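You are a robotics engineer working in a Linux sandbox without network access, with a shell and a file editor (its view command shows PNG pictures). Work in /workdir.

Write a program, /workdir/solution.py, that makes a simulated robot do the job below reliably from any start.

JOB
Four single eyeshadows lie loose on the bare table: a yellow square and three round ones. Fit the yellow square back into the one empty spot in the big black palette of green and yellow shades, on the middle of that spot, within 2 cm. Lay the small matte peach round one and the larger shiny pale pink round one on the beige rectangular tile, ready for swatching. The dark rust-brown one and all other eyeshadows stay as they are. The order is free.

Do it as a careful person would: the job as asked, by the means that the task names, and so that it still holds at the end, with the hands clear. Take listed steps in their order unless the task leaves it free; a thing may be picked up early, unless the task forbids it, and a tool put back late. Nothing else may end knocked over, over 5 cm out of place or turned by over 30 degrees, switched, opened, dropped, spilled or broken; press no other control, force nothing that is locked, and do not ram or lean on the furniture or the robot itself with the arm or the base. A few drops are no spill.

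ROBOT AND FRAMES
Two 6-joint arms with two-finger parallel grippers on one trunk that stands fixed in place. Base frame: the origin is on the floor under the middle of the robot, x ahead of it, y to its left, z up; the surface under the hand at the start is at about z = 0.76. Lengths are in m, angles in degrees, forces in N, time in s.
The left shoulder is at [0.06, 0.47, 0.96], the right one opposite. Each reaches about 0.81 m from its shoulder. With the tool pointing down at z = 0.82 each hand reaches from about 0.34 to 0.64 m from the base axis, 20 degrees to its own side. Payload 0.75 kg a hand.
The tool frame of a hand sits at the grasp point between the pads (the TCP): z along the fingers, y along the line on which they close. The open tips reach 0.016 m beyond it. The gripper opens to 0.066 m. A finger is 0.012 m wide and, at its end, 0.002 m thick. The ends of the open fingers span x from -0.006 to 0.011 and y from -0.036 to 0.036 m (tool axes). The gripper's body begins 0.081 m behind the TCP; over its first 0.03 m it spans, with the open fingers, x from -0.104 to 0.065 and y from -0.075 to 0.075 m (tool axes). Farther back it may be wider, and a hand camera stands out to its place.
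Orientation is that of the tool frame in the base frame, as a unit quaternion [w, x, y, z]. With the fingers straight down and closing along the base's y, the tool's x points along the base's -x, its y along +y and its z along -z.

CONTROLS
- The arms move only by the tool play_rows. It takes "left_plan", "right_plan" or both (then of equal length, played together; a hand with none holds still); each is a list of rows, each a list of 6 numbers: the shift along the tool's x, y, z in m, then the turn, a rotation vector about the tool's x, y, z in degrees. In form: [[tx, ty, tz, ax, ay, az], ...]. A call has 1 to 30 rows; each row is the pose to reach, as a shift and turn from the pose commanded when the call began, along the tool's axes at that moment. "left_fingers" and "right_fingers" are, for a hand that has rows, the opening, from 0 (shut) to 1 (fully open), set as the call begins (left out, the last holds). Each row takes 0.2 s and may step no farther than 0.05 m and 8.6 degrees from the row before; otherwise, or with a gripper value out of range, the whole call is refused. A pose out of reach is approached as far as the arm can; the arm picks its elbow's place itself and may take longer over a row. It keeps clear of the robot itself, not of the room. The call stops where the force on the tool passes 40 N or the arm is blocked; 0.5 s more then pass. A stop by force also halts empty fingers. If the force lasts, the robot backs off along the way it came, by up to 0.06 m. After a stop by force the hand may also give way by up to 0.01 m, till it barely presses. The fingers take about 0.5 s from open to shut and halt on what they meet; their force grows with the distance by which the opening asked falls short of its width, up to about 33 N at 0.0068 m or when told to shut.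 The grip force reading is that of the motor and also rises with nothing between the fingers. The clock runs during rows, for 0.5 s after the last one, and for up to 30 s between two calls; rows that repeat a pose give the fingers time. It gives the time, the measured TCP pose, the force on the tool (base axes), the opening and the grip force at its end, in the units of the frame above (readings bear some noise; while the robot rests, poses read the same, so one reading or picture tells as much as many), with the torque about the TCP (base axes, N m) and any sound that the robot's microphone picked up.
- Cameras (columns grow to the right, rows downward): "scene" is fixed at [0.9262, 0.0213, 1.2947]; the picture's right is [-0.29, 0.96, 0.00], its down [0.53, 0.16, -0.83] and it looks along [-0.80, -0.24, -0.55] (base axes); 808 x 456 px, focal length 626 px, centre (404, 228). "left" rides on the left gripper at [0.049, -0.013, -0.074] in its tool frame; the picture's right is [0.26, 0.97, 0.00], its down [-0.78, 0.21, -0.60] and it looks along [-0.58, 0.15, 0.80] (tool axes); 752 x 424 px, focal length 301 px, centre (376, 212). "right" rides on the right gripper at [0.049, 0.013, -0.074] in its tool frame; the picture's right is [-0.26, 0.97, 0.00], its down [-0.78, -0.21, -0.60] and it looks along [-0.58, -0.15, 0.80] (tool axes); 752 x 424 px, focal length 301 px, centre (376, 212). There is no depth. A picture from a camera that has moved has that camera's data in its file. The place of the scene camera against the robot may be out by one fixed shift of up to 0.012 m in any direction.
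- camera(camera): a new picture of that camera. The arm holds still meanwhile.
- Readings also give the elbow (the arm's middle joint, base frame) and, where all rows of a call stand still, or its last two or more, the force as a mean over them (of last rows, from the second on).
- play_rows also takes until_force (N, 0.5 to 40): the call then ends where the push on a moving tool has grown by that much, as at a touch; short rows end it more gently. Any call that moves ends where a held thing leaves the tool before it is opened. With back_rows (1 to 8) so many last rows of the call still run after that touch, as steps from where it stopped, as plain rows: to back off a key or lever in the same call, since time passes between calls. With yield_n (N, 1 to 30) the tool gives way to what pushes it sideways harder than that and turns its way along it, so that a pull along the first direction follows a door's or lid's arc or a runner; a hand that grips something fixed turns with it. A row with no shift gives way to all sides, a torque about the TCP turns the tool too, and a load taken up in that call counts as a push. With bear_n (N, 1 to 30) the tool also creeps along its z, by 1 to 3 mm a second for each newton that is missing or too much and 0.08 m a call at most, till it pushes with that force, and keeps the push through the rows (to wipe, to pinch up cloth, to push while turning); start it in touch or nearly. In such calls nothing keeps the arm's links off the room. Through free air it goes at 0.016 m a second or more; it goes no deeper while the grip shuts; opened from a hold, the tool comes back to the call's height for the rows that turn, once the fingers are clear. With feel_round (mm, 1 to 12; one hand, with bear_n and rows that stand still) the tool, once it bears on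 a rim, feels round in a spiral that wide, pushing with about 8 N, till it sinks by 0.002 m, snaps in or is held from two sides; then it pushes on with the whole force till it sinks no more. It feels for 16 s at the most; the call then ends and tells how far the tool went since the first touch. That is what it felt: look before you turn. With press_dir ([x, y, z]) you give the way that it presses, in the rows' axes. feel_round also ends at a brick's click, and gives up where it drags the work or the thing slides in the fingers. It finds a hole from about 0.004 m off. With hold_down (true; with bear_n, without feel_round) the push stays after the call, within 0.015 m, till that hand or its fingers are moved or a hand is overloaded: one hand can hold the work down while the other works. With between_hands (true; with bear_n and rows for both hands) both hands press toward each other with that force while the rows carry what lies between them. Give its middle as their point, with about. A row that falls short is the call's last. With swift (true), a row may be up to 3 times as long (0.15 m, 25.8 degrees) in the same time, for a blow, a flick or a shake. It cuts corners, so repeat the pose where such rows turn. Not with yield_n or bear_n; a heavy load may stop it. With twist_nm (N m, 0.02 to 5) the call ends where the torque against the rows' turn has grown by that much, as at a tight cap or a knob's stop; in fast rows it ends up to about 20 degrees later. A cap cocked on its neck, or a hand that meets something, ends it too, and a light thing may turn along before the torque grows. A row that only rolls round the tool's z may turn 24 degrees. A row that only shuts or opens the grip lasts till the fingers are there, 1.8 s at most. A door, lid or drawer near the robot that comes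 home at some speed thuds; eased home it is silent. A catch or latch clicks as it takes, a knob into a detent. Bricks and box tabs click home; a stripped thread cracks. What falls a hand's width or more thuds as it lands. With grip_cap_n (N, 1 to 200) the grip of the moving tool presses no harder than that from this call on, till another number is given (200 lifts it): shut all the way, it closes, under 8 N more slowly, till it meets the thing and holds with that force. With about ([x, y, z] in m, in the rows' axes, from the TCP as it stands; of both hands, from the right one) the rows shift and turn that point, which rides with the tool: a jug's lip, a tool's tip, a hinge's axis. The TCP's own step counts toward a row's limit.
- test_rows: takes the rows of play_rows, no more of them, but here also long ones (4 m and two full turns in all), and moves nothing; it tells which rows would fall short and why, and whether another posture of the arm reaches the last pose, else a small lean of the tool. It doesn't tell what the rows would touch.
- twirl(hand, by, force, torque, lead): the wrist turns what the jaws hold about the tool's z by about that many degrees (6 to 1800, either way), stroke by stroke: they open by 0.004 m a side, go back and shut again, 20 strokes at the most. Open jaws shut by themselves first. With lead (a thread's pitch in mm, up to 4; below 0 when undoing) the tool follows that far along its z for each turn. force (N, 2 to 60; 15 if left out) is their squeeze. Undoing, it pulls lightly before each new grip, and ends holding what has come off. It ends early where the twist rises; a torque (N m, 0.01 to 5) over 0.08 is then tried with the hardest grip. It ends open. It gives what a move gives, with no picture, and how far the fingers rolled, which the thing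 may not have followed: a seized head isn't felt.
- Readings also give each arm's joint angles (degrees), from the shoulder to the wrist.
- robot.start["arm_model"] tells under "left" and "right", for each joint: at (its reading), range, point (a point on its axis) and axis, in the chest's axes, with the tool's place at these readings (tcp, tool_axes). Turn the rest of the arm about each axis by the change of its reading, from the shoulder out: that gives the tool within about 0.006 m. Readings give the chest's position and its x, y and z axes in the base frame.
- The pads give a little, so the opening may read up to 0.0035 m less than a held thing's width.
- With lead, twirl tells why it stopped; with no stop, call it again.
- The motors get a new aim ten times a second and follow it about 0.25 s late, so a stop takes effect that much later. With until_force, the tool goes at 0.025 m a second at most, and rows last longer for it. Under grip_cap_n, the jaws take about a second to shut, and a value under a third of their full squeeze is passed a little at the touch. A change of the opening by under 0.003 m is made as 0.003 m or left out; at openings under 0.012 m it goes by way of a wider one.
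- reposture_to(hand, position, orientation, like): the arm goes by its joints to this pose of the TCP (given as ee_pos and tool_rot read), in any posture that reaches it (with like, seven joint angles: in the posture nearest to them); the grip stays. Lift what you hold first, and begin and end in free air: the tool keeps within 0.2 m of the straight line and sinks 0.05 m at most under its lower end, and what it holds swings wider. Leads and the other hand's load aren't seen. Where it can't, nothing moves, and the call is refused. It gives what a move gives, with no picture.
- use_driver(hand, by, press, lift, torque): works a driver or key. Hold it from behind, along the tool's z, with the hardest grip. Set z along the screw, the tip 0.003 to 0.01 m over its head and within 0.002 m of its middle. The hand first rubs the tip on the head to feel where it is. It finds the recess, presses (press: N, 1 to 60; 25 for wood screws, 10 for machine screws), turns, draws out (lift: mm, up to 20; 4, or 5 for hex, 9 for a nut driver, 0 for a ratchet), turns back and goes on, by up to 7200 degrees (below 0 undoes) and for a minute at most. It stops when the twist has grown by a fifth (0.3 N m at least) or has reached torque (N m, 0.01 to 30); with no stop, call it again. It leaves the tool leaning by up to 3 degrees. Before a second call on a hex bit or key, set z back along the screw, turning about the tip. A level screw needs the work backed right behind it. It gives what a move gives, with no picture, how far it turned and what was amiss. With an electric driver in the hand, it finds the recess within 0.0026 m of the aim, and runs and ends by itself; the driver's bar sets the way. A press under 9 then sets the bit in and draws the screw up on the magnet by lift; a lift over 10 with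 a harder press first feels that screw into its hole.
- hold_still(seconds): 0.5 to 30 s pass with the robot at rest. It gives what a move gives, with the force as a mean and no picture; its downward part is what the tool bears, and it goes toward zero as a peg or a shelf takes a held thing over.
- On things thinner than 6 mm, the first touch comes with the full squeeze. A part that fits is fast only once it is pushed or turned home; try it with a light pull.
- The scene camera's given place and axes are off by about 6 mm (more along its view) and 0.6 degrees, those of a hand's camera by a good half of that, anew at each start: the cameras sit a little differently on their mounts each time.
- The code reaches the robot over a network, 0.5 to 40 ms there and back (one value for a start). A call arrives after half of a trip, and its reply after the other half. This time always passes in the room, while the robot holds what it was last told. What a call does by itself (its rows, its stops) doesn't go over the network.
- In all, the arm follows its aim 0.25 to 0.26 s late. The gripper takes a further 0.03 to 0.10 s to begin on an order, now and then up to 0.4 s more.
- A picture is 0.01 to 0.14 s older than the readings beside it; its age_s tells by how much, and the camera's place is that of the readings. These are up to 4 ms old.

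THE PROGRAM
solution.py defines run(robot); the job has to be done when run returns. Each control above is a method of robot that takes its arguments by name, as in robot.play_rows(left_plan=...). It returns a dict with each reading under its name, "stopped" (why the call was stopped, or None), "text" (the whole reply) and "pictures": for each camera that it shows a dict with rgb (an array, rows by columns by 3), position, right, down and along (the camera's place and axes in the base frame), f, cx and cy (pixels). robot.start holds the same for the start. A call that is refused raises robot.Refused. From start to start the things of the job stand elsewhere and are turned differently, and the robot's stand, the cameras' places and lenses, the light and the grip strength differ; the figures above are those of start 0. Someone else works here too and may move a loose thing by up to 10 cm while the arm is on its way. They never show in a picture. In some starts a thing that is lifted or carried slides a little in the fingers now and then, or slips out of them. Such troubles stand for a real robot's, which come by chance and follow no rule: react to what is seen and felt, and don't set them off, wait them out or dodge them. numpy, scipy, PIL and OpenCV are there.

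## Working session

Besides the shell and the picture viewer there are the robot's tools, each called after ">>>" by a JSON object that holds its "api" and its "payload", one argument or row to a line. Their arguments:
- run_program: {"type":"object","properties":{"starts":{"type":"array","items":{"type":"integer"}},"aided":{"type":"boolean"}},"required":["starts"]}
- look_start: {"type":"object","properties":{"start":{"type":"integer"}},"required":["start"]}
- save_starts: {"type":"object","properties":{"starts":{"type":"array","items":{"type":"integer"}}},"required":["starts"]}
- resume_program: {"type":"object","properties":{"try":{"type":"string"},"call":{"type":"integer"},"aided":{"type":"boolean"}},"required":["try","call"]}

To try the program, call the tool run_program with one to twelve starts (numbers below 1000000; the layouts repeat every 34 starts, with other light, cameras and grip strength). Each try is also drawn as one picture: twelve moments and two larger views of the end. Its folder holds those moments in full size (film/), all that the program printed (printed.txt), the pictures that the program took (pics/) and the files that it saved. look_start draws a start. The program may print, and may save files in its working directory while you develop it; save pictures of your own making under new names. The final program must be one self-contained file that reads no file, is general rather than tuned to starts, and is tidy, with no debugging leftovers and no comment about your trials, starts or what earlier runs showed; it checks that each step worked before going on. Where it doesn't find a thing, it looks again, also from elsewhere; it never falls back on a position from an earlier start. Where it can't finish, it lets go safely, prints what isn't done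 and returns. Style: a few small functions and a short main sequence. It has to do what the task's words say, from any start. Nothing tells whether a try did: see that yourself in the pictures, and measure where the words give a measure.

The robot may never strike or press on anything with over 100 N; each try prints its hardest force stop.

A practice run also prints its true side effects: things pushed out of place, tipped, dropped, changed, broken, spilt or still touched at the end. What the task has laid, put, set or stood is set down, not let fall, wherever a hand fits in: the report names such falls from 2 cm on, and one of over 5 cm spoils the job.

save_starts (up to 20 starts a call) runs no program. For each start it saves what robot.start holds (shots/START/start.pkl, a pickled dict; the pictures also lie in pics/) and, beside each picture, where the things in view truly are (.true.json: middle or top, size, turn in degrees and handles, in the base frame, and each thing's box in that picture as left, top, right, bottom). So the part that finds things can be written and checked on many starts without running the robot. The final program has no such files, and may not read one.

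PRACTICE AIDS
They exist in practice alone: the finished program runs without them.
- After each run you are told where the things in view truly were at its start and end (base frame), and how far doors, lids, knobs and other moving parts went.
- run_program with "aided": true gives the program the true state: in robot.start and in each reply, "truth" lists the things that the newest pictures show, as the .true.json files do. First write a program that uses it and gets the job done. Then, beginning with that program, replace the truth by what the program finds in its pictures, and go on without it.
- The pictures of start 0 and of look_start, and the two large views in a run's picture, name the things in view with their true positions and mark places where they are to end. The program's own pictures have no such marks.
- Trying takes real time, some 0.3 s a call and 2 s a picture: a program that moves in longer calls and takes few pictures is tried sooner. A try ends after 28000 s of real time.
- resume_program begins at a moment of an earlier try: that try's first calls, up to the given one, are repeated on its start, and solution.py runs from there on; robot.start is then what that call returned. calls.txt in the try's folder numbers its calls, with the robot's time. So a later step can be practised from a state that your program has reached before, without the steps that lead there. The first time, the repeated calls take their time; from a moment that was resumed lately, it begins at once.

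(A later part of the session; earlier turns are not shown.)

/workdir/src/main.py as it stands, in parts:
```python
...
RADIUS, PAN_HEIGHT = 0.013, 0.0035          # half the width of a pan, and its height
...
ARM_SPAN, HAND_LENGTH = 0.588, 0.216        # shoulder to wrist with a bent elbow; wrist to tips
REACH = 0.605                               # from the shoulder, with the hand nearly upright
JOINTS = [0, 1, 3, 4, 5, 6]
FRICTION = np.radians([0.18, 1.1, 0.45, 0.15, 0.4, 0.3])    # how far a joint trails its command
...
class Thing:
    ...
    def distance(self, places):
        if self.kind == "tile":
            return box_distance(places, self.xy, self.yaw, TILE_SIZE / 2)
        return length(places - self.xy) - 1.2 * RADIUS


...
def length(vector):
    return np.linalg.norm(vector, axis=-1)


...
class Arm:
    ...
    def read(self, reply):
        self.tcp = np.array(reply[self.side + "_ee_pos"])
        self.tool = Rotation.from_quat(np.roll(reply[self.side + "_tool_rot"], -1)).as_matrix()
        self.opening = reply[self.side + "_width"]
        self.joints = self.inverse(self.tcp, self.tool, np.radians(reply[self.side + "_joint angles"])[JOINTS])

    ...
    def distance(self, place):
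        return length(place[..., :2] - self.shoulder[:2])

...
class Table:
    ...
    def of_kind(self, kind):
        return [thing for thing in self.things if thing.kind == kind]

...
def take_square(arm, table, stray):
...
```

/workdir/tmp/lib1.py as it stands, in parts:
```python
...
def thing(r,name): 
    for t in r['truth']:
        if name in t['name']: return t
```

```bash
cd /workdir && sed -n 420,800p src/main.py
```

```text
class Arm:
    """One arm. Its poses are those of the fingertips, corrected by what its camera has seen."""

    MOUNTS = np.stack(np.meshgrid(*[np.linspace(-0.008, 0.008, 27)] * 3), -1).reshape(-1, 3)

    def __init__(self, robot, side):
        self.robot, self.side = robot, side
        model, chest = robot.start["arm_model"][side], np.array(robot.start["chest position"])
        self.rest = np.radians(model["at"])[JOINTS]
        self.points = np.array(model["point"])[JOINTS] + chest
        self.spindles = np.array(model["axis"])[JOINTS]
        self.rest_pose = model["tcp"] + chest, Rotation.from_matrix(np.transpose(model["tool_axes"])).as_matrix()
        self.shoulder = self.points[1]
        self.tilt = np.eye(3)               # true against read orientation, turning with the shoulder
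        self.offset = np.zeros(3)           # true against read position
        self.mount_votes = -0.5 * (length(self.MOUNTS) / 0.01) ** 2
        self.sag = SAG.copy()
        self.heading, self.lean, self.gripping = 0.0, 0.0, False
        self.read(robot.start)
        self.command = self.joints.copy()
        self.study_fingers(View(robot.start["pictures"][side]))

    def forward(self, joints):
        """The TCP's position and axes at these joint angles, and their Jacobian."""
        axes, shift, spindles, points = np.eye(3), np.zeros(3), [], []
        for point, spindle, angle in zip(self.points, self.spindles, joints - self.rest):
            spindles.append(axes @ spindle)
            points.append(axes @ point + shift)
            axes = axes @ turn(spindle * angle)
            shift = points[-1] - axes @ point
        position = axes @ self.rest_pose[0] + shift
        return position, axes @ self.rest_pose[1], np.c_[np.cross(spindles, position - points), spindles].T

    def inverse(self, position, axes, joints):
        for _ in range(20):
            reached, turned, jacobian = self.forward(joints)
            error = np.r_[position - reached, turn_between(turned, axes)]
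            if length(error) < 1e-5:
                break
            joints = joints + np.linalg.solve(jacobian.T @ jacobian + 1e-5 * np.eye(6), jacobian.T @ error)
        return joints

    def read(self, reply):
        self.tcp = np.array(reply[self.side + "_ee_pos"])
        self.tool = Rotation.from_quat(np.roll(reply[self.side + "_tool_rot"], -1)).as_matrix()
        self.opening = reply[self.side + "_width"]
        self.joints = self.inverse(self.tcp, self.tool, np.radians(reply[self.side + "_joint angles"])[JOINTS])

    def facing(self, place):
        return bearing(place[:2] - self.shoulder[:2])

    def distance(self, place):
        return length(place[..., :2] - self.shoulder[:2])

    def tilt_at(self, place):
        swing = turn([0, 0, self.facing(place)])
        return swing @ self.tilt @ swing.T

    @property
    def axes(self):
        return self.tilt_at(self.tcp) @ self.tool

    @property
    def tip(self):
        return self.tcp + self.offset + self.axes @ TIP

    def correct(self, correction):
        tip, swing = self.tip, turn([0, 0, self.facing(self.tcp)])
        self.tilt = swing.T @ turn([correction[0], correction[1], 0]) @ swing @ self.tilt
        self.offset += tip + [0, 0, correction[2]] - self.tip

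    def lean_for(self, tip, heading):
        """The least lean along the heading with which the fingertips get there."""
        for lean in np.radians(np.arange(0, 40)):
            fingers = self.tilt_at(tip).T @ hand_axes(heading, lean)[:, 2]
            if length(tip - self.offset - HAND_LENGTH * fingers - self.shoulder) < ARM_SPAN:
                return lean
        return np.inf

    def play(self, commands, opening):
        """Plays these joint angles as rows, with rows between those that lie too far apart."""
        if opening is not None:
            self.gripping = opening == 0
        fingers = {} if opening is None else {self.side + "_fingers": opening / FULL_OPENING}
        steps = [self.command]
        for command in commands:
            twist = self.forward(steps[-1])[2] @ (command - steps[-1])
            count = int(max(length(twist[:3]) / 0.045, length(twist[3:]) / 0.13)) + 1
            steps += list(np.linspace(steps[-1], command, count + 1)[1:])
        for first in range(1, len(steps), 30):
            position, axes, _ = self.forward(self.command)
            rows = [np.r_[(p - position) @ axes, np.degrees(turn_between(axes, a) @ axes)].tolist()
                    for p, a, _ in map(self.forward, steps[first:first + 30])]
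            reply = self.robot.play_rows(**{self.side + "_plan": rows}, **fingers, grip_cap_n=GRIP_FORCE)
            self.read(reply)
            self.command = self.joints if reply["stopped"] else steps[first + len(rows) - 1]
            if reply["stopped"]:
                raise Setback(reply["stopped"])

    def move(self, tip, heading, lean=0.0, opening=None, step=0.025, touching=False):
        """Takes the fingertips along a straight line, leading each joint by its friction."""
        lean = max(lean, self.lean_for(tip, heading))
        if np.isinf(lean):
            raise Setback("out of reach")
        self.heading, self.lean, axes = heading, lean, hand_axes(heading, lean)
        shift = tip - axes @ TIP - self.offset - self.tcp
        swing = turn_between(self.tool, self.tilt_at(tip).T @ axes)
        count = int(max(length(shift) / step, length(swing) / 0.08)) + 1
        path = [self.joints]
        for part in np.arange(1, count + 1) / count:
            path.append(self.inverse(self.tcp + part * shift, turn(part * swing) @ self.tool, path[-1]))
        lead = FRICTION * np.clip(np.diff(path, axis=0) * count / np.radians(0.1), -1, 1)
        commands = list(path[1:] + self.sag + lead)
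        self.play(commands + commands[-1:], opening)
        if not touching:
            self.sag += 0.4 * (path[-1] - self.joints)
        note("move", self.side, tip, np.degrees([heading, lean]), "err", 1e3 * (self.tip - tip), "w", self.opening)

    def set_fingers(self, opening):
        self.play([self.command] * 5, opening)
        note("fingers", self.side, opening, self.opening)

    def study_fingers(self, view):
        """Each picture votes for the places of the camera from which the fingers' edges fit it."""
        shade = np.log(cv2.GaussianBlur(view.rgb.mean(2), (0, 0), 1.0) + 20)
        for start, end, outward in finger_edges(self.opening):
            points = self.tcp + np.linspace(start, end, 10) @ self.tool.T
            ends = view.project(points[[0, -1]])
            across = direction(bearing(ends[1] - ends[0]) + np.pi / 2)
            across *= 1.5 * np.sign(across @ (view.project(points[0] + 0.001 * self.tool @ outward) - ends[0]))
            pixels = view.project(points - (self.MOUNTS @ self.tool.T)[:, None])
            rise = sample(shade, pixels + across) - sample(shade, pixels - across)
            self.mount_votes += np.tanh(rise / 0.25).clip(-0.2, 1).sum(1)

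    def look(self, past_pan=False):
        view = View(self.robot.camera(camera=self.side)["pictures"][self.side])
        if self.opening > 2 * RADIUS + 0.006:
            self.study_fingers(view)
        weights = np.exp((self.mount_votes - self.mount_votes.max()) / 2)
        mount = self.tool @ (weights @ self.MOUNTS) / weights.sum()
        tilt = self.tilt_at(self.tcp)
        view.position = self.tcp + self.offset + tilt @ (view.position + mount - self.tcp)
        view.axes, view.pivot = tilt @ view.axes, self.tip
        for part in FINGER_PARTS:
            for side in (-1, 1):
                view.hide(self.tip + (part + [0, self.opening / 2, 0]) * [1, side, 1] @ self.axes.T, 2)
        if past_pan:
            view.hide(self.tip + HELD_PAN @ self.axes.T, 2)
        note("look", self.side, view, 1e3 * self.tool.T @ mount)
        return view

    def rise(self, z, opening=None):
        self.move(np.r_[self.tip[:2], z], self.heading, self.lean, opening)

    def travel(self, tip, heading, lean=0.0):
        """Takes the empty hand there, wide open, over whatever lies on the table."""
        if self.tip[2] < TABLE + 0.035:
            self.rise(TABLE + 0.04)
        self.move(tip, heading, lean, FULL_OPENING, step=0.035)

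    def touch_down(self, xy, z, low_enough=0.0):
        """Lowers the hand in short steps to a surface at about height z, till it sinks no more."""
        for goal in z - np.arange(0.001, 0.014, 0.002):
            before = self.tip[2]
            self.move(np.r_[xy, goal], self.heading, self.lean, step=0.004, touching=True)
            if self.tip[2] < low_enough or self.tip[2] > max(before - 0.0007, goal + 0.002):
                return
        raise Setback("nothing under the hand")

    def hover(self, tip):
        """Creeps down to this place, which is just over things that must not be touched."""
        self.move(tip + [0, 0, 0.002], self.heading, self.lean, step=0.004)
        for _ in range(5):
            if abs(self.tip[2] - tip[2]) > 0.0005:
                self.move(np.r_[self.tip[:2], tip[2]], self.heading, self.lean, touching=True)
        self.play([self.joints + self.sag], None)

    @property
    def holding(self):
        return self.gripping and 0.0225 < self.opening < 0.027

    def park(self):
        place = np.array([0.32, 0.62 * np.sign(self.shoulder[1]), TABLE + 0.22])
        if length(self.tip - place) > 0.03:
            self.travel(place, 0.0)


# ---------------------------------------------------------------- the table

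class Table:
    """The arms, and what lies loose in front of the palettes, as last seen."""

    PLACES = np.mgrid[0.24:0.47:0.01, -0.46:0.22:0.01].reshape(2, -1).T

    def __init__(self, robot):
        self.robot = robot
        self.arms = [Arm(robot, side) for side in ("right", "left")]
        self.things, self.front, self.hollow, self.gap, self.rust_limit = [], None, None, None, None
        self.scene_error = np.zeros(2)

    def take(self, arm):
        """Gives this arm the table to itself."""
        for other in self.arms:
            if other is not arm:
                other.park()
        return arm

    def nearest(self, place):
        return self.take(min(self.arms, key=lambda arm: arm.distance(place)))

    def enter(self, view):
        """Adds what this picture shows, but for round pans that lie on the tile."""
        if self.front is None:
            self.front, self.hollow = find_palette(view) or (None, None)
        self.things += [thing for thing in spot(view, WORK_AREA) if all(
            thing.kind != known.kind or length(thing.xy - known.xy) > 0.025 for known in self.things)]
        tiles = self.of_kind("tile")
        self.things = [thing for thing in self.things if thing.xy[0] < (self.front or np.inf)
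                       and not any(thing.kind == "round" and tile.distance(thing.xy) < 0 for tile in tiles)]
        shades = sorted(pan.paleness for pan in self.of_kind("round"))
        if self.rust_limit is None and len(shades) == 3:
            self.rust_limit = (shades[0] + shades[1]) / 2
        note("survey", view, self.front, self.hollow, self.things)

    def survey(self):
        self.take(None)
        view = View(self.robot.camera(camera="scene")["pictures"]["scene"])
        view.position[:2] -= self.scene_error
        self.things = []
        self.enter(view)

    def align(self, gap):
        """Takes the scene camera's error from where a hand has found the gap."""
        self.gap, change = gap, self.hollow - gap.pose[:2]
        if length(change) < 0.035:
            self.scene_error, self.front, self.hollow = self.scene_error + change, self.front - change[0], gap.pose[:2]
            for thing in self.things:
                thing.xy = thing.xy - change

    def search(self, finder, name):
        """What the finder makes of the things seen, with looks by the hands' cameras till that is something."""
        for place in np.array([[0.40, -0.36], [0.28, -0.36], [0.28, -0.12], [0.40, -0.12], [0.40, 0.12], [0.28, 0.12]]):
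            if self.front and finder():
                break
            arm = self.nearest(place)
            arm.travel(np.r_[place, TABLE + 0.16], 0.0)
            self.enter(arm.look())
        if not (self.front and finder()):
            raise Setback(name + " was not found")
        return finder()[0]

    def of_kind(self, kind):
        return [thing for thing in self.things if thing.kind == kind]

    def pale_rounds(self):
        pale = [pan for pan in self.of_kind("round") if pan.paleness > (self.rust_limit or np.inf)]
        return sorted(pale, key=lambda pan: pan.paleness)

    def clearances(self, places, pan=None):
        """How far these places are from the palettes and from each loose thing but this pan."""
        return np.array([thing.distance(places) for thing in self.things if thing is not pan]
                        + [self.front - 0.012 - places[..., 0]])


# ---------------------------------------------------------------- handling a pan

def recognise(view, table, pan):
    """This pan in a hand's picture, told by its shape, its colour and how its neighbours lie."""
    seen = spot(view, around(pan.xy, 0.15))
    others = [thing for thing in table.things if thing is not pan]

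    def support(candidate):
        shift = candidate.xy - pan.xy
        return sum(a.kind == b.kind and length(a.xy - b.xy - shift) < 0.012 for a in seen for b in others) - length(shift)

    found = max((thing for thing in seen if thing.kind == pan.kind and length(thing.xy - pan.xy) < 0.05),
                key=support, default=None)
    note("recognise", pan, seen)
    if found is None:
        raise Setback("the pan is not where it was")
    rust_near = any(thing.kind == "round" and length(thing.xy - pan.xy) < 0.08 for thing in others)
    if pan.kind == "round" and found.paleness < (0.5 if rust_near and support(found) < 0 else 0.38):
        raise Setback("that may be the rust pan")
    return found


def view_tile(arm, tile):
    """A hand's picture that holds the whole tile, whose pose is brought up to date by it."""
    for back in (0.025, 0.04, 0.055):
        heading = arm.facing(tile.xy)
        arm.travel(np.r_[tile.xy - back * direction(heading), TABLE + 0.085], heading)
        view = arm.look()
        match_tile(view, tile)
        _, seen, xy = view.plan(around(tile.xy, 0.07), TILE_TOP, 0.002)
        note("whole", seen[tile.distance(xy) < 0].mean())
        if seen[tile.distance(xy) < 0].mean() > 0.94:
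            return view
    raise Setback("the tile can't be seen whole")


def choose_heading(arm, table, pan):
    """The heading at which the fingers have room beside the pan and the arm needs little lean."""
    facing = arm.facing(pan.xy)
    turns = np.arange(-6, 7) * np.pi / 12
    if pan.kind == "square":
        turns = wrap(pan.yaw - facing + np.array([0, np.pi / 2]), np.pi)

    def cost(heading):
        corners = np.array([[x, y * (GRIP_OPENING / 2 + 0.003)] for x in (-0.006, 0.006) for y in (-1, 1)])
        free = table.clearances(pan.xy + corners @ turn([0, 0, -heading])[:2, :2], pan).min()
        lean = arm.lean_for(np.r_[pan.xy, TABLE - 0.01], heading)
        return abs(heading - facing) + 6 * lean - 300 * min(free, 0.006)

    return min(facing + turns, key=cost)


def sight(arm, pan, level):
    """Brings the pan's pose up to date; one that is known to lie level corrects the arm as well."""
    top, square = np.r_[pan.xy, pan.z], pan.kind == "square"
    if level:
        pose, correction = fit_near(arm.look(), top, square, 0.6, ARM_DOUBT)
        arm.correct(correction)
        pan.xy, pan.yaw = pose[:2], pose[2]
    else:
        top, pan.yaw, _ = locate(arm.look(), top, square)
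        pan.xy, pan.z = top[:2], top[2]


def grip(arm, pan, heading, lean=0.0, level=False):
    """Closes in on the pan picture by picture, grips it by its sides and lifts it.

    Beside a level pan the fingertips go down to the table; beside any other they touch nothing.
    """
    lead = np.zeros(2)
    for height in (0.027, 0.009, 0.009, 0.009):
        heading += wrap(pan.yaw - heading, np.pi / 2) * (pan.kind == "square")
        arm.move(np.r_[pan.xy + lead, pan.z + height], heading, lean, GRIP_OPENING)
        sight(arm, pan, level)
        if height > 0.02:
            continue
        ahead, floor = 0.008 * np.sin(arm.lean) * direction(heading), pan.z - PAN_HEIGHT + 0.005 * np.sin(arm.lean)
        if level:
            arm.touch_down(pan.xy + ahead + lead, floor, floor + 0.001)
        else:
            arm.hover(np.r_[pan.xy + ahead + lead, floor + 0.002])
        sight(arm, pan, level)
        miss = pan.xy + ahead - arm.tip[:2]
        note("under", 1e3 * miss @ direction(heading), 1e3 * miss @ direction(heading + np.pi / 2), arm.tip[2], floor, pan.z)
        down = arm.tip[2] < floor + 0.002 or not level
        if down and abs(miss @ direction(heading)) < 0.0025 and length(miss) < 0.006:
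            break
        lead += 0.7 * miss.clip(-0.004, 0.004)
    else:
        raise Setback("the fingers did not come down beside the pan")
    arm.set_fingers(0)
    arm.rise(CARRY)
    if not arm.holding:
        raise Setback("the pan was not gripped")


def pick_up(arm, table, pan, lean=0.0):
    """Takes a pan that lies flat on the bare table."""
    arm.travel(np.r_[pan.xy, TABLE + 0.07], choose_heading(arm, table, pan), lean)
    view = arm.look()
    found = recognise(view, table, pan)
    fitted, correction = fit_pans(view, [*found.xy, found.yaw], pan.kind == "square", PAN_TOP)
    arm.correct(correction)
    if len(fitted):
        found.xy, found.yaw = fitted[0, :2], fitted[0, 2]
    table.things.remove(pan)
    grip(arm, found, arm.heading, lean, level=True)


def pick_up_stray(arm, table, pan):
    """Takes a pan that has come to lie on or against the edge of something."""
    table.things = [thing for thing in table.things if thing.kind == "tile" or length(thing.xy - pan.xy) > 0.015]
    arm.travel(np.r_[pan.xy, pan.z + 0.04], choose_heading(arm, table, pan))
    grip(arm, pan, arm.heading)
```

```bash
cd /workdir && sed -n 800,1120p src/main.py; cat build.py; cat src/inject.py
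```

```text
def carry(arm, table, goal, heading):
    """Carries the pan low, by the way that leads over the least of the other things."""
    start, parts = arm.tip[:2], np.linspace(0, 1, 25)[:, None, None]
    corners = np.r_[[(start + goal) / 2], table.PLACES[arm.distance(table.PLACES) < max(arm.distance(goal), 0.55)]]

    def leg_cost(end):
        nearness = np.clip(1.5 - table.clearances(end + parts * (corners - end)) / 0.025, 0, 1)
        return length(corners - end) * (1 + 8 * nearness.sum(0).mean(0))

    cost = leg_cost(start) + leg_cost(goal)
    if cost.min() < cost[0] - 0.05:
        arm.move(np.r_[corners[cost.argmin()], CARRY], (arm.heading + heading) / 2, arm.lean)
    arm.move(np.r_[goal, CARRY], heading, arm.lean)
    if not arm.holding:
        raise Setback("the pan has slipped out")


def let_go(arm):
    arm.set_fingers(2 * RADIUS + 0.007)
    arm.rise(TABLE + 0.04)


def set_aside(arm, table, near):
    """Sets the held pan down on bare table, close to this place."""
    places = table.PLACES[(table.clearances(table.PLACES).min(0) > 0.04) & (arm.distance(table.PLACES) < 0.57)]
    arm.rise(CARRY)
    while len(places):
        place = places[length(places - near).argmin()]
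        carry(arm, table, place, arm.facing(place))
        rgb, seen, _ = arm.look(past_pan=True).plan(around(place, 0.03), PAN_TOP, 0.002)
        note("aside", place, np.mean(warmth(rgb)[seen] > 70))
        if np.mean(warmth(rgb)[seen] > 70) < 0.02:
            arm.touch_down(place, TABLE)
            return let_go(arm)
        places = places[length(places - place) > 0.06]
    raise Setback("no room to set the pan down")


# ---------------------------------------------------------------- the square

@dataclass
class Gap:
    """The empty spot and the round pans about it, in the reckoning that the arm had there."""
    pose: np.ndarray
    pans: np.ndarray
    tilt: np.ndarray
    offset: np.ndarray


def map_gap(arm, guess):
    """Looks over the palette with the empty hand till it has seen the whole rim of the gap."""
    for place in guess + np.array([[0, 0], [0, 0.04], [0, -0.04], [-0.03, 0], [0.04, 0], [0.08, 0]]):
        for height, ahead in ((0.06, -0.015), (0.035, -0.005), (0.045, 0.01)):
            arm.travel(np.r_[place + [ahead, 0], PALETTE_TOP + height], 0.0)
            view = arm.look()
            pans, correction = palette_pans(view, place)
            arm.correct(correction)
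            pose = find_gap(view, pans)
            note("gap", pose, pans, correction)
            if pose is None:
                break
            if height < 0.05 and ringed(pose, pans):
                pose[2] = arm.facing(pose) + wrap(pose[2] - arm.facing(pose), np.pi / 2)
                return Gap(pose, pans, arm.tilt.copy(), arm.offset.copy())
            place = pose[:2]
    raise Setback("no empty spot was found in the palette")


def sight_gap(arm, gap):
    """Takes a picture and lines it and the arm's reckoning up with the pans about the gap."""
    view = arm.look()
    pans, correction = palette_pans(view, gap.pose[:2])
    shifts = np.array([min(gap.pans[:, :2] - pan[:2], key=length) for pan in pans]).reshape(-1, 2)
    groups = [shifts[length(shifts - shift) < 0.001] for shift in shifts if length(shift) < 0.01]
    agreed = max(groups, key=len, default=[])
    note("sight", len(pans), len(agreed), correction, np.median(agreed, 0), np.std(agreed, 0))
    arm.correct(correction)
    if len(agreed) > 1:
        arm.offset[:2] += np.median(agreed, 0)
        view.position[:2] += np.median(agreed, 0)
    elif arm.holding:
        raise Setback("the pans about the gap are not as they were")
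    return view


def lower_into_gap(arm, table, gap):
    """Steers the held square till it is clear of all its neighbours and just over them, and lets go."""
    arm.tilt, arm.offset = gap.tilt.copy(), gap.offset.copy()
    carry(arm, table, gap.pose[:2], gap.pose[2])
    for step in range(10):
        top, yaw, tilt = locate(sight_gap(arm, gap), arm.tip + [0, 0, PAN_HEIGHT], True)
        if tilt > 0.2:
            raise Setback("the square hangs askew in the fingers")
        free, height = room(top[:2], yaw, gap.pans), top[2] - PAN_HEIGHT - PALETTE_TOP
        note("held", 1e3 * (top - arm.tip), "off", 1e3 * (top[:2] - gap.pose[:2]), np.degrees(wrap(yaw - gap.pose[2], np.pi / 2)), "free", 1e3 * free, "h", 1e3 * height, tilt)
        if 0.001 - 0.0001 * step < height < 0.004 + 0.0002 * step and free > 0.0012 - 0.0001 * step:
            break
        goal = np.r_[gap.pose[:2], PALETTE_TOP + PAN_HEIGHT + (0.0028 if step else 0.007)]
        heading = bearing(-arm.axes[:, 0]) + wrap(gap.pose[2] - yaw, np.pi / 2)
        arm.move(arm.tip + goal - top, heading, arm.lean, step=0.005)
    let_go(arm)


def square_in_palette(arm, gap):
    """The square, if it lies in the palette or against it, and whether that is on the floor of the gap."""
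    arm.tilt, arm.offset = gap.tilt.copy(), gap.offset.copy()
    for back in (0.01, 0.05):
        arm.travel(np.r_[gap.pose[:2] - [back, 0], PALETTE_TOP + 0.04], gap.pose[2])
        view = sight_gap(arm, gap)
        for pose in yellow_squares(view, gap.pose[:2] - [back, 0], PALETTE_TOP + 0.002):
            if pose[0] < gap.pose[0] + 0.03:
                top, yaw, tilt = locate(view, np.r_[pose[:2], PALETTE_TOP + 0.002], True)
                note("seated", 1e3 * (top[:2] - gap.pose[:2]), np.degrees(yaw - gap.pose[2]), 1e3 * (top[2] - PALETTE_TOP), tilt)
                proud, clear = top[2] + RADIUS * tilt - PALETTE_TOP, room(top[:2], yaw, gap.pans) > -0.001
                seated = length(top[:2] - gap.pose[:2]) < 0.008 and proud < (0.0015 if clear else 0)
                return Thing("square", top[:2], yaw, z=top[2]), seated
    return None, False


def square_on_tile(arm, table):
    """The square, if it lies on the tile or against it."""
    with suppress(Setback):
        for tile in table.of_kind("tile"):
            for pose in yellow_squares(view_tile(arm, tile), tile.xy, TILE_TOP + 0.002):
                if tile.distance(pose[:2]) < 0.025:
                    return Thing("square", pose[:2], pose[2], z=TILE_TOP + 0.002)
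    return None


def take_square(arm, table, stray):
    if stray is None and not table.of_kind("square"):
        stray = square_on_tile(arm, table)
    if stray:
        pick_up_stray(arm, table, stray)
    else:
        pan, goal = table.search(lambda: table.of_kind("square"), "the yellow square"), table.gap.pose
        pick_up(table.take(arm), table, pan, arm.lean_for(np.r_[goal[:2], TABLE], goal[2]))


def nudge(arm, gap, square):
    """Pushes in a square that rests on a neighbour, by closing the fingers about the gap to its width."""
    headings = gap.pose[2] + np.array([0, np.pi / 2 * np.sign(arm.facing(gap.pose) - gap.pose[2])])
    heading = min(headings, key=lambda angle: abs((square.xy - gap.pose[:2]) @ direction(angle)))
    arm.travel(np.r_[gap.pose[:2], PALETTE_TOP + 0.04], heading)
    for height in (0.02, 0.008):
        arm.move(np.r_[gap.pose[:2], PALETTE_TOP + height], heading, opening=0.056)
        sight_gap(arm, gap)
    arm.hover(np.r_[gap.pose[:2], PALETTE_TOP + 0.001])
    arm.set_fingers(2 * RADIUS + 0.001)
    let_go(arm)


def fit_square(table):
    """One attempt at the square; tells whether it lies in the gap."""
    arm = table.nearest(table.search(lambda: [table.hollow], "the palette"))
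    loose = any(pan.xy[0] < table.front - 0.025 for pan in table.of_kind("square"))
    if loose or table.gap is None:
        table.align(map_gap(arm, table.hollow))
    gap = table.gap
    stray, seated = (None, False) if loose else square_in_palette(arm, gap)
    if seated:
        return True
    if stray and length(stray.xy - gap.pose[:2]) < 0.011 and stray.z < PALETTE_TOP + 0.001:
        nudge(arm, gap, stray)
    else:
        take_square(arm, table, stray)
        lower_into_gap(arm, table, gap)
    return square_in_palette(arm, gap)[1]


# ---------------------------------------------------------------- the round ones

def inspect_tile(arm, table, tile):
    """The pale pans that lie well on the tile, and those that lie across its edge or on each other."""
    view, laid, strays = view_tile(arm, tile), [], []
    rust = [pan for pan in table.of_kind("round") if pan not in table.pale_rounds()]
    places = trace(view, around(tile.xy, 0.10), TILE_TOP + PAN_HEIGHT, False, 0.44, arcs=8)[:, :2]
    for index, xy in enumerate(places):
        red, _, blue = colour_at(view, xy, TILE_TOP)
        note("circle", xy, tile.distance(xy), red, blue / red)
        pale = red > max(blue, 90) and blue > 0.42 * red and all(length(pan.xy - xy) > 0.015 for pan in rust)
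        if pale and tile.distance(xy) < 0.019:
            well = tile.distance(xy) < -0.008 and np.all(length(places[index + 1:] - xy) > 0.023)
            (laid if well else strays).append(Thing("round", xy, z=TILE_TOP + 0.002))
    return laid, strays


def lay_on_tile(arm, table, tile, laid):
    """Sets the held pan down on the tile, away from the one that may lie there."""
    places = np.array([[x, y] for x in (0.02, -0.02, 0.028, -0.028) for y in (0, 0.013, -0.013)])

    def slot(place):
        return tile.xy + turn([0, 0, tile.yaw])[:2, :2] @ place

    place = max(places, key=lambda place: min([0.038] + [length(pan.xy - slot(place)) for pan in laid]))
    table.things += laid
    carry(arm, table, slot(place), arm.facing(slot(place)))
    match_tile(arm.look(past_pan=True), tile)
    arm.move(np.r_[slot(place), TILE_TOP + 0.009], arm.heading, arm.lean)
    match_tile(arm.look(past_pan=True), tile)
    arm.touch_down(slot(place), TILE_TOP)
    match_tile(arm.look(past_pan=True), tile)
    if length(arm.tip[:2] - slot(place)) > 0.008:
        raise Setback("the pan is not over its place on the tile")
    let_go(arm)


def lay_round(table):
    """One attempt at a round pan; tells whether both lie on the tile already."""
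    tile = table.search(lambda: table.of_kind("tile"), "the tile")

    def lean(arm, *things):
        return max(arm.lean_for(np.r_[thing.xy, TABLE - 0.015], arm.facing(thing.xy)) for thing in things)

    def best(*things):
        return min(table.arms, key=lambda arm: (lean(arm, *things), arm.distance(things[0].xy)))

    arm = table.take(best(*table.pale_rounds()[:1], tile))
    laid, strays = inspect_tile(arm, table, tile)
    if len(laid) >= 2:
        return True
    if strays:
        pick_up_stray(arm, table, strays[0])
    else:
        pan = table.search(table.pale_rounds, "a pale round pan")
        if lean(arm, pan, tile) > max(np.radians(14), lean(best(pan), pan) + 0.05, lean(best(tile), tile) + 0.05):
            pick_up(table.take(best(pan)), table, pan)
            set_aside(best(pan), table, np.array([0.28, 0.0]))
            return False
        pick_up(table.take(arm), table, pan, lean(arm, pan, tile))
    lay_on_tile(arm, table, tile, laid)
    return False


# ---------------------------------------------------------------- the sequence

def recover(table):
    """After a setback: sets down what is held and gets the hands off the table."""
    for arm in table.arms:
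        if arm.holding:
            with suppress(Setback):
                set_aside(arm, table, arm.tip[:2])
        if arm.tip[2] < TABLE + 0.06:
            with suppress(Setback):
                arm.rise(TABLE + 0.06, GRIP_OPENING if arm.gripping else None)


def persist(step, table, attempts=7):
    """Repeats a step, each time with a fresh look at the table, till it finds its work done."""
    for _ in range(attempts):
        try:
            table.survey()
            if step(table):
                return True
        except (Setback, table.robot.Refused) as setback:
            print("Setback:", setback)
            note("SETBACK", setback)
            recover(table)
    return False


def run(robot):
    table = Table(robot)
    steps = {"fitting the square into the palette": fit_square, "laying the round ones on the tile": lay_round}
    for _ in range(2):                      # the second pass checks that the work still holds
        undone = [name for name, step in steps.items() if not persist(step, table)]
    with suppress(Setback, robot.Refused):
        table.take(None)
    print("Not done: " + " and ".join(undone) if undone else "Done.")
import re
s=open('/workdir/src/main.py').read()
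s=s.replace('def note(*args):\n    pass\n\n\n','')
s=re.sub(r'(?m)^ +note\(.*\)\n','',s)
assert 'note(' not in s
open('/workdir/solution.py','w').write(s)
print(len(s.splitlines()),'lines; long:',[(i+1,len(l)) for i,l in enumerate(s.splitlines()) if len(l)>120])

# ======== test harness: lets go of the square over the tile, to exercise the re-grip
_rng = np.random.default_rng()
_left = {"square": 3}
_lower = lower_into_gap
def lower_into_gap(arm, table, gap):
    if _left["square"]:
        _left["square"] -= 1
        tile = table.of_kind("tile")[0]
        off = [[0.02, 0.0], [0.02, 0.036], [0.0, -0.044]][_left["square"]] + _rng.uniform(-0.005, 0.005, 2)
        place = tile.xy + turn([0, 0, tile.yaw])[:2, :2] @ off
        carry(arm, table, place, arm.facing(place) + _rng.uniform(-0.3, 0.3))
        arm.set_fingers(0.04); note("INJECT square", np.array(off))
        raise Setback("injected")
    _lower(arm, table, gap)
_persist = persist
def persist(step, table): return _persist(step, table) if step is fit_square else True
```

```bash
cd /workdir && cp src/main.py src/main_v3.py && python - <<'EOF'
s=open('src/main.py').read()
s=s.replace('''REACH = 0.605                               # from the shoulder, with the hand nearly upright
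''','')
s=s.replace('''        """Adds what this picture shows, but for round pans that lie on the tile."""''','''        """Adds what this picture shows, but for pans that lie on the tile."""''')
s=s.replace('''        tiles = self.of_kind("tile")
        self.things = [thing for thing in self.things if thing.xy[0] < (self.front or np.inf)
                       and not any(thing.kind == "round" and tile.distance(thing.xy) < 0 for tile in tiles)]
''','''        tiles, margin = self.of_kind("tile"), {"tile": -np.inf, "round": 0, "square": RADIUS}
        self.things = [thing for thing in self.things if thing.xy[0] < (self.front or np.inf)
                       and all(tile.distance(thing.xy) > margin[thing.kind] for tile in tiles)]
''')
s=s.replace('''        return sum(a.kind == b.kind and length(a.xy - b.xy - shift) < 0.012 for a in seen for b in others) - length(shift)
''','''        matches = sum(a.kind == b.kind and length(a.xy - b.xy - shift) < 0.012 for a in seen for b in others)
        return matches - length(shift)
''')
s=s.replace('''        for place in np.array([[0.40, -0.36], [0.28, -0.36], [0.28, -0.12], [0.40, -0.12], [0.40, 0.12], [0.28, 0.12]]):
''','''        for place in self.LOOKOUTS:
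''')
s=s.replace('''    PLACES = np.mgrid[0.24:0.47:0.01, -0.46:0.22:0.01].reshape(2, -1).T
''','''    PLACES = np.mgrid[0.24:0.47:0.01, -0.46:0.22:0.01].reshape(2, -1).T
    LOOKOUTS = np.array([[0.40, -0.36], [0.28, -0.36], [0.28, -0.12], [0.40, -0.12], [0.40, 0.12], [0.28, 0.12]])
''')
s=s.replace('''def take_square(arm, table, stray):
''','''def take_square(arm, table, stray):
    """Takes the square from the palette (the stray), from the tile or from the bare table."""
''')
open('src/main.py','w').write(s)
EOF
grep -n "REACH" src/main.py; python build.py; cat src/main.py src/debug.py src/inject.py > solution.py; sed -i 's/^def persist(step, table): return/def persist(step, table): return/' solution.py; python -c "import ast;ast.parse(open('solution.py').read())"
```

```text
1049 lines; long: []
```

>>> {"api": "run_program", "payload": {
  "starts": [13,32,7,21],
  "aided": true
}}

```text
start 13: the program ran to its end; ended at 517 s after 416 calls; force stops 0; side effects: none; picture: runs/017_start13/film.png
truly, at the start (base frame, m): square light lemon matte eyeshadow middle [0.359, -0.311, 0.762], turned 79.0 degrees; gap among the yellow eyeshadows top [0.531, -0.3, 0.764], turned -90.0 degrees; round peach matte eyeshadow middle [0.375, -0.009, 0.762], turned 176.0 degrees; swatch tile middle [0.412, -0.204, 0.763], turned -13.0 degrees; round salmon metallic eyeshadow middle [0.41, -0.385, 0.762], turned 65.0 degrees; round dusty rust matte eyeshadow middle [0.31, -0.21, 0.762], turned -90.0 degrees; square fern green matte eyeshadow middle [0.503, -0.35, 0.766], turned -90.0 degrees; round olive shimmer eyeshadow middle [0.504, -0.403, 0.766], turned -90.0 degrees; round olive satin eyeshadow middle [0.507, -0.377, 0.766], turned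 -90.0 degrees; round jade satin eyeshadow middle [0.513, -0.323, 0.766], turned -90.0 degrees; round mustard satin eyeshadow middle [0.503, -0.299, 0.766], turned -90.0 degrees; round leaf green satin eyeshadow middle [0.53, -0.35, 0.766], turned -90.0 degrees; round khaki glitter eyeshadow middle [0.531, -0.404, 0.766], turned -90.0 degrees; square moss matte eyeshadow middle [0.537, -0.376, 0.766], turned -81.0 degrees; round chartreuse shimmer eyeshadow middle [0.503, -0.272, 0.766], turned -90.0 degrees; round jade satin eyeshadow middle [0.54, -0.323, 0.766], turned -90.0 degrees
truly, at the end (base frame, m): square light lemon matte eyeshadow middle [0.46, -0.209, 0.766], turned 132.0 degrees; gap among the yellow eyeshadows top [0.538, -0.294, 0.764], turned -91.0 degrees; round peach matte eyeshadow middle [0.375, -0.009, 0.762], turned 176.0 degrees; swatch tile middle [0.412, -0.204, 0.763], turned -13.0 degrees; round salmon metallic eyeshadow middle [0.41, -0.385, 0.762], turned 65.0 degrees; release button of the pan lifter middle [0.515, -0.65, 0.88], slid to -0.0 (shut 0.0, open 0.01); recipe board middle [0.32, 0.53, 0.761], turned -90.0 degrees; magnetic pan lifter middle [0.515, -0.65, 0.822], turned -90.0 degrees; rubber stamp middle [0.415, 0.48, 0.799], turned -90.0 degrees; lifter stand middle [0.515, -0.65, 0.782], turned -90.0 degrees; nine-pan palette middle [0.535, -0.555, 0.765], turned 180.0 degrees; face cloth middle [0.327, -0.827, 0.763], its own corners [[0.224, -0.72, 0.763], [0.219, -0.924, 0.763], [0.424, -0.93, 0.763], [0.429, -0.727, 0.764]], 100% lying open; shader brush middle [0.525, -0.802, 0.784], turned 0.0 degrees; nine-pan palette spine middle [0.595, -0.555, 0.761], turned to -0.0 degrees (shut 0.0, open 90.0); kitchen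 scale middle [0.59, 0.535, 0.769], turned -90.0 degrees; round olive shimmer eyeshadow middle [0.51, -0.397, 0.766], turned -91.0 degrees
truly, parts that move: release button of the pan lifter slides from 0 (shut) to 10 (open) mm: -0 at the start, -0 to -0 on the way, -0 at the end; nine-pan palette spine turns from 0 (shut) to 90 (open) degrees: -0 at the start, -0 to -0 on the way, -0 at the end
Setback: injected
Setback: the fingers did not come down beside the pan
Setback: the fingers did not come down beside the pan
Setback: the fingers did not come down beside the pan
Setback: the fingers did not come down beside the pan
Setback: the fingers did not come down beside the pan
Setback: the fingers did not come down beside the pan
Setback: the fingers did not come down beside the pan
Setback: the fingers did not come down beside the pan
Setback: the fingers did not come down beside the pan
Setback: the fingers did not come down beside the pan
Setback: the fingers did not come down beside the pan
Setback: the fingers did not come down beside the pan
Setback: the fingers did not come down beside the pan
Not done: fitting the square into the palette

start 32: the program ran to its end; ended at 160 s after 116 calls; force stops 0; side effects: none; picture: runs/017_start32/film.png
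truly, at the start (base frame, m): square light lemon matte eyeshadow middle [0.441, -0.332, 0.762], turned 76.0 degrees; gap among the yellow eyeshadows top [0.531, -0.3, 0.764], turned -90.0 degrees; round peach matte eyeshadow middle [0.311, -0.115, 0.762], turned 12.0 degrees; swatch tile middle [0.388, -0.231, 0.763], turned -58.0 degrees; round salmon metallic eyeshadow middle [0.292, -0.165, 0.762], turned -71.0 degrees; round dusty rust matte eyeshadow middle [0.31, -0.21, 0.762], turned -90.0 degrees; round scarlet matte eyeshadow middle [0.521, -0.023, 0.779], turned -90.0 degrees; round apricot satin eyeshadow middle [0.523, 0.034, 0.785], turned -90.0 degrees; round apricot matte eyeshadow middle [0.527, 0.005, 0.782], turned -90.0 degrees; square brick satin eyeshadow middle [0.521, -0.05, 0.776], turned -91.0 degrees; square dusty raspberry satin eyeshadow middle [0.524, 0.07, 0.788], turned -90.0 degrees; square rosewood shimmer eyeshadow middle [0.549, -0.025, 0.779], turned -91.0 degrees; round brick satin eyeshadow middle [0.547, -0.052, 0.776], turned -90.0 degrees; square apricot matte eyeshadow middle [0.557, 0.001, 0.782], turned -91.0 degrees; round burgundy metallic eyeshadow middle [0.551, 0.07, 0.788], turned -90.0 degrees; round deep watermelon pink matte eyeshadow middle [0.557, 0.036, 0.785], turned -90.0 degrees
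truly, at the end (base frame, m): square light lemon matte eyeshadow middle [0.529, -0.294, 0.766], turned -89.0 degrees; gap among the yellow eyeshadows top [0.531, -0.3, 0.764], turned -90.0 degrees; round peach matte eyeshadow middle [0.311, -0.115, 0.762], turned 12.0 degrees; swatch tile middle [0.392, -0.23, 0.763], turned -58.0 degrees; round salmon metallic eyeshadow middle [0.292, -0.165, 0.762], turned -71.0 degrees; release button of the pan lifter middle [0.515, -0.65, 0.88], slid to -0.0 (shut 0.0, open 0.01); magnetic pan lifter middle [0.515, -0.65, 0.822], turned -90.0 degrees; rubber stamp middle [0.415, 0.48, 0.799], turned -90.0 degrees; lifter stand middle [0.515, -0.65, 0.782], turned -90.0 degrees; face cloth middle [0.327, -0.827, 0.763], its own corners [[0.224, -0.72, 0.763], [0.219, -0.924, 0.763], [0.424, -0.93, 0.763], [0.43, -0.727, 0.764]], 100% lying open; nine-pan palette middle [0.535, -0.555, 0.765], turned -180.0 degrees; shader brush middle [0.525, -0.802, 0.784], turned 0.0 degrees; kitchen scale middle [0.59, 0.535, 0.769], turned -90.0 degrees; brush rest middle [0.525, -0.815, 0.773], turned -90.0 degrees; round olive shimmer eyeshadow middle [0.504, -0.403, 0.766], turned -90.0 degrees; nine-pan palette spine middle [0.595, -0.555, 0.761], turned to -0.0 degrees (shut 0.0, open 90.0)
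truly, parts that move: release button of the pan lifter slides from 0 (shut) to 10 (open) mm: -0 at the start, -0 to -0 on the way, -0 at the end; nine-pan palette spine turns from 0 (shut) to 90 (open) degrees: -0 at the start, -0 to -0 on the way, -0 at the end
Setback: injected
Setback: injected
Setback: injected
Done.

start 7: the program ran to its end; ended at 164 s after 113 calls; force stops 0; side effects: none; picture: runs/017_start7/film.png
truly, at the start (base frame, m): square light lemon matte eyeshadow middle [0.434, -0.321, 0.762], turned 130.0 degrees; gap among the yellow eyeshadows top [0.531, -0.3, 0.764], turned -90.0 degrees; round peach matte eyeshadow middle [0.427, 0.003, 0.762], turned 79.0 degrees; swatch tile middle [0.322, -0.114, 0.763], turned -78.0 degrees; round salmon metallic eyeshadow middle [0.44, -0.139, 0.762], turned -112.0 degrees; round olive shimmer eyeshadow middle [0.504, -0.403, 0.766], turned -90.0 degrees; round apricot satin eyeshadow middle [0.523, 0.034, 0.785], turned -90.0 degrees; square dusty raspberry satin eyeshadow middle [0.524, 0.07, 0.788], turned -90.0 degrees; round olive satin eyeshadow middle [0.507, -0.376, 0.766], turned -90.0 degrees; square fern green matte eyeshadow middle [0.503, -0.35, 0.766], turned -90.0 degrees; round apricot matte eyeshadow middle [0.527, 0.005, 0.782], turned -90.0 degrees; round scarlet matte eyeshadow middle [0.521, -0.023, 0.779], turned -90.0 degrees; round khaki glitter eyeshadow middle [0.531, -0.404, 0.766], turned -90.0 degrees; round jade satin eyeshadow middle [0.513, -0.323, 0.766], turned -90.0 degrees; square brick satin eyeshadow middle [0.521, -0.05, 0.776], turned -91.0 degrees; round burgundy metallic eyeshadow middle [0.551, 0.07, 0.788], turned -90.0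 degrees
truly, at the end (base frame, m): square light lemon matte eyeshadow middle [0.532, -0.293, 0.766], turned -89.0 degrees; gap among the yellow eyeshadows top [0.531, -0.3, 0.764], turned -90.0 degrees; round peach matte eyeshadow middle [0.427, 0.003, 0.762], turned 79.0 degrees; swatch tile middle [0.324, -0.111, 0.763], turned -78.0 degrees; round salmon metallic eyeshadow middle [0.44, -0.139, 0.762], turned -112.0 degrees; release button of the pan lifter middle [0.515, -0.65, 0.88], slid to -0.0 (shut 0.0, open 0.01); recipe board middle [0.32, 0.53, 0.761], turned -90.0 degrees; rubber stamp middle [0.415, 0.48, 0.799], turned -90.0 degrees; magnetic pan lifter middle [0.515, -0.65, 0.822], turned -90.0 degrees; lifter stand middle [0.515, -0.65, 0.782], turned -90.0 degrees; kitchen scale tare button middle [0.504, 0.48, 0.779], slid to -0.0 (shut 0.0, open 0.002); face cloth middle [0.327, -0.827, 0.763], its own corners [[0.224, -0.72, 0.763], [0.219, -0.924, 0.763], [0.424, -0.93, 0.763], [0.43, -0.727, 0.764]], 100% lying open; nine-pan palette middle [0.535, -0.555, 0.765], turned -180.0 degrees; shader brush middle [0.525, -0.802, 0.784], turned 0.0 degrees; kitchen scale middle [0.59, 0.535, 0.769], turned -90.0 degrees; brush rest middle [0.525, -0.815, 0.773], turned -90.0 degrees
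truly, parts that move: kitchen scale tare button slides from 0 (shut) to 2 (open) mm: -0 at the start, -0 to -0 on the way, -0 at the end; nine-pan palette spine turns from 0 (shut) to 90 (open) degrees: -0 at the start, -0 to -0 on the way, -0 at the end; release button of the pan lifter slides from 0 (shut) to 10 (open) mm: -0 at the start, -0 to -0 on the way, -0 at the end
Setback: injected
Setback: injected
Setback: injected
Done.

start 21: the program ran to its end; ended at 534 s after 321 calls; force stops 0; side effects: pan picked tipped; picture: runs/017_start21/film.png
truly, at the start (base frame, m): square light lemon matte eyeshadow middle [0.306, -0.295, 0.762], turned 168.0 degrees; gap among the yellow eyeshadows top [0.531, -0.3, 0.764], turned -90.0 degrees; round peach matte eyeshadow middle [0.276, 0.013, 0.762], turned 174.0 degrees; swatch tile middle [0.421, -0.012, 0.763], turned -171.0 degrees; round salmon metallic eyeshadow middle [0.339, -0.275, 0.762], turned 165.0 degrees; round dusty rust matte eyeshadow middle [0.31, -0.21, 0.762], turned -90.0 degrees; round scarlet matte eyeshadow middle [0.521, -0.023, 0.779], turned -90.0 degrees; round apricot satin eyeshadow middle [0.523, 0.034, 0.785], turned -90.0 degrees; square brick satin eyeshadow middle [0.521, -0.05, 0.776], turned -91.0 degrees; round apricot matte eyeshadow middle [0.527, 0.005, 0.782], turned -90.0 degrees; square dusty raspberry satin eyeshadow middle [0.524, 0.07, 0.788], turned -90.0 degrees; square rosewood shimmer eyeshadow middle [0.549, -0.025, 0.779], turned -91.0 degrees; round brick satin eyeshadow middle [0.547, -0.052, 0.776], turned -90.0 degrees; square apricot matte eyeshadow middle [0.557, 0.001, 0.782], turned -91.0 degrees; round burgundy metallic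 eyeshadow middle [0.551, 0.07, 0.788], turned -90.0 degrees; round deep watermelon pink matte eyeshadow middle [0.557, 0.036, 0.785], turned -90.0 degrees
truly, at the end (base frame, m): square light lemon matte eyeshadow middle [0.414, 0.004, 0.769], turned -21.0 degrees; gap among the yellow eyeshadows top [0.531, -0.3, 0.764], turned -90.0 degrees; round peach matte eyeshadow middle [0.276, 0.013, 0.762], turned 174.0 degrees; swatch tile middle [0.421, -0.012, 0.763], turned -171.0 degrees; round salmon metallic eyeshadow middle [0.339, -0.275, 0.762], turned 165.0 degrees; release button of the pan lifter middle [0.515, -0.65, 0.88], slid to -0.0 (shut 0.0, open 0.01); recipe board middle [0.32, 0.53, 0.761], turned -90.0 degrees; magnetic pan lifter middle [0.515, -0.65, 0.822], turned -90.0 degrees; rubber stamp middle [0.415, 0.48, 0.799], turned -90.0 degrees; lifter stand middle [0.515, -0.65, 0.782], turned -90.0 degrees; face cloth middle [0.327, -0.827, 0.763], its own corners [[0.224, -0.72, 0.763], [0.219, -0.924, 0.763], [0.424, -0.93, 0.763], [0.43, -0.727, 0.764]], 100% lying open; nine-pan palette middle [0.535, -0.555, 0.765], turned -180.0 degrees; shader brush middle [0.525, -0.802, 0.784], turned 0.0 degrees; brush rest middle [0.525, -0.815, 0.773], turned -90.0 degrees; kitchen scale middle [0.59, 0.535, 0.769], turned -90.0 degrees; blending brush middle [0.525, -0.827, 0.784], turned 0.0 degrees
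truly, parts that move: release button of the pan lifter slides from 0 (shut) to 10 (open) mm: -0 at the start, -0 to -0 on the way, -0 at the end; nine-pan palette spine turns from 0 (shut) to 90 (open) degrees: -0 at the start, -0 to -0 on the way, -0 at the end
Setback: injected
Setback: injected
Setback: injected
Setback: the yellow square was not found
Setback: the yellow square was not found
Setback: the yellow square was not found
Setback: the yellow square was not found
Setback: the yellow square was not found
Setback: the yellow square was not found
Setback: the yellow square was not found
Setback: the yellow square was not found
Setback: the yellow square was not found
Setback: the yellow square was not found
Setback: the yellow square was not found
Not done: fitting the square into the palette
```

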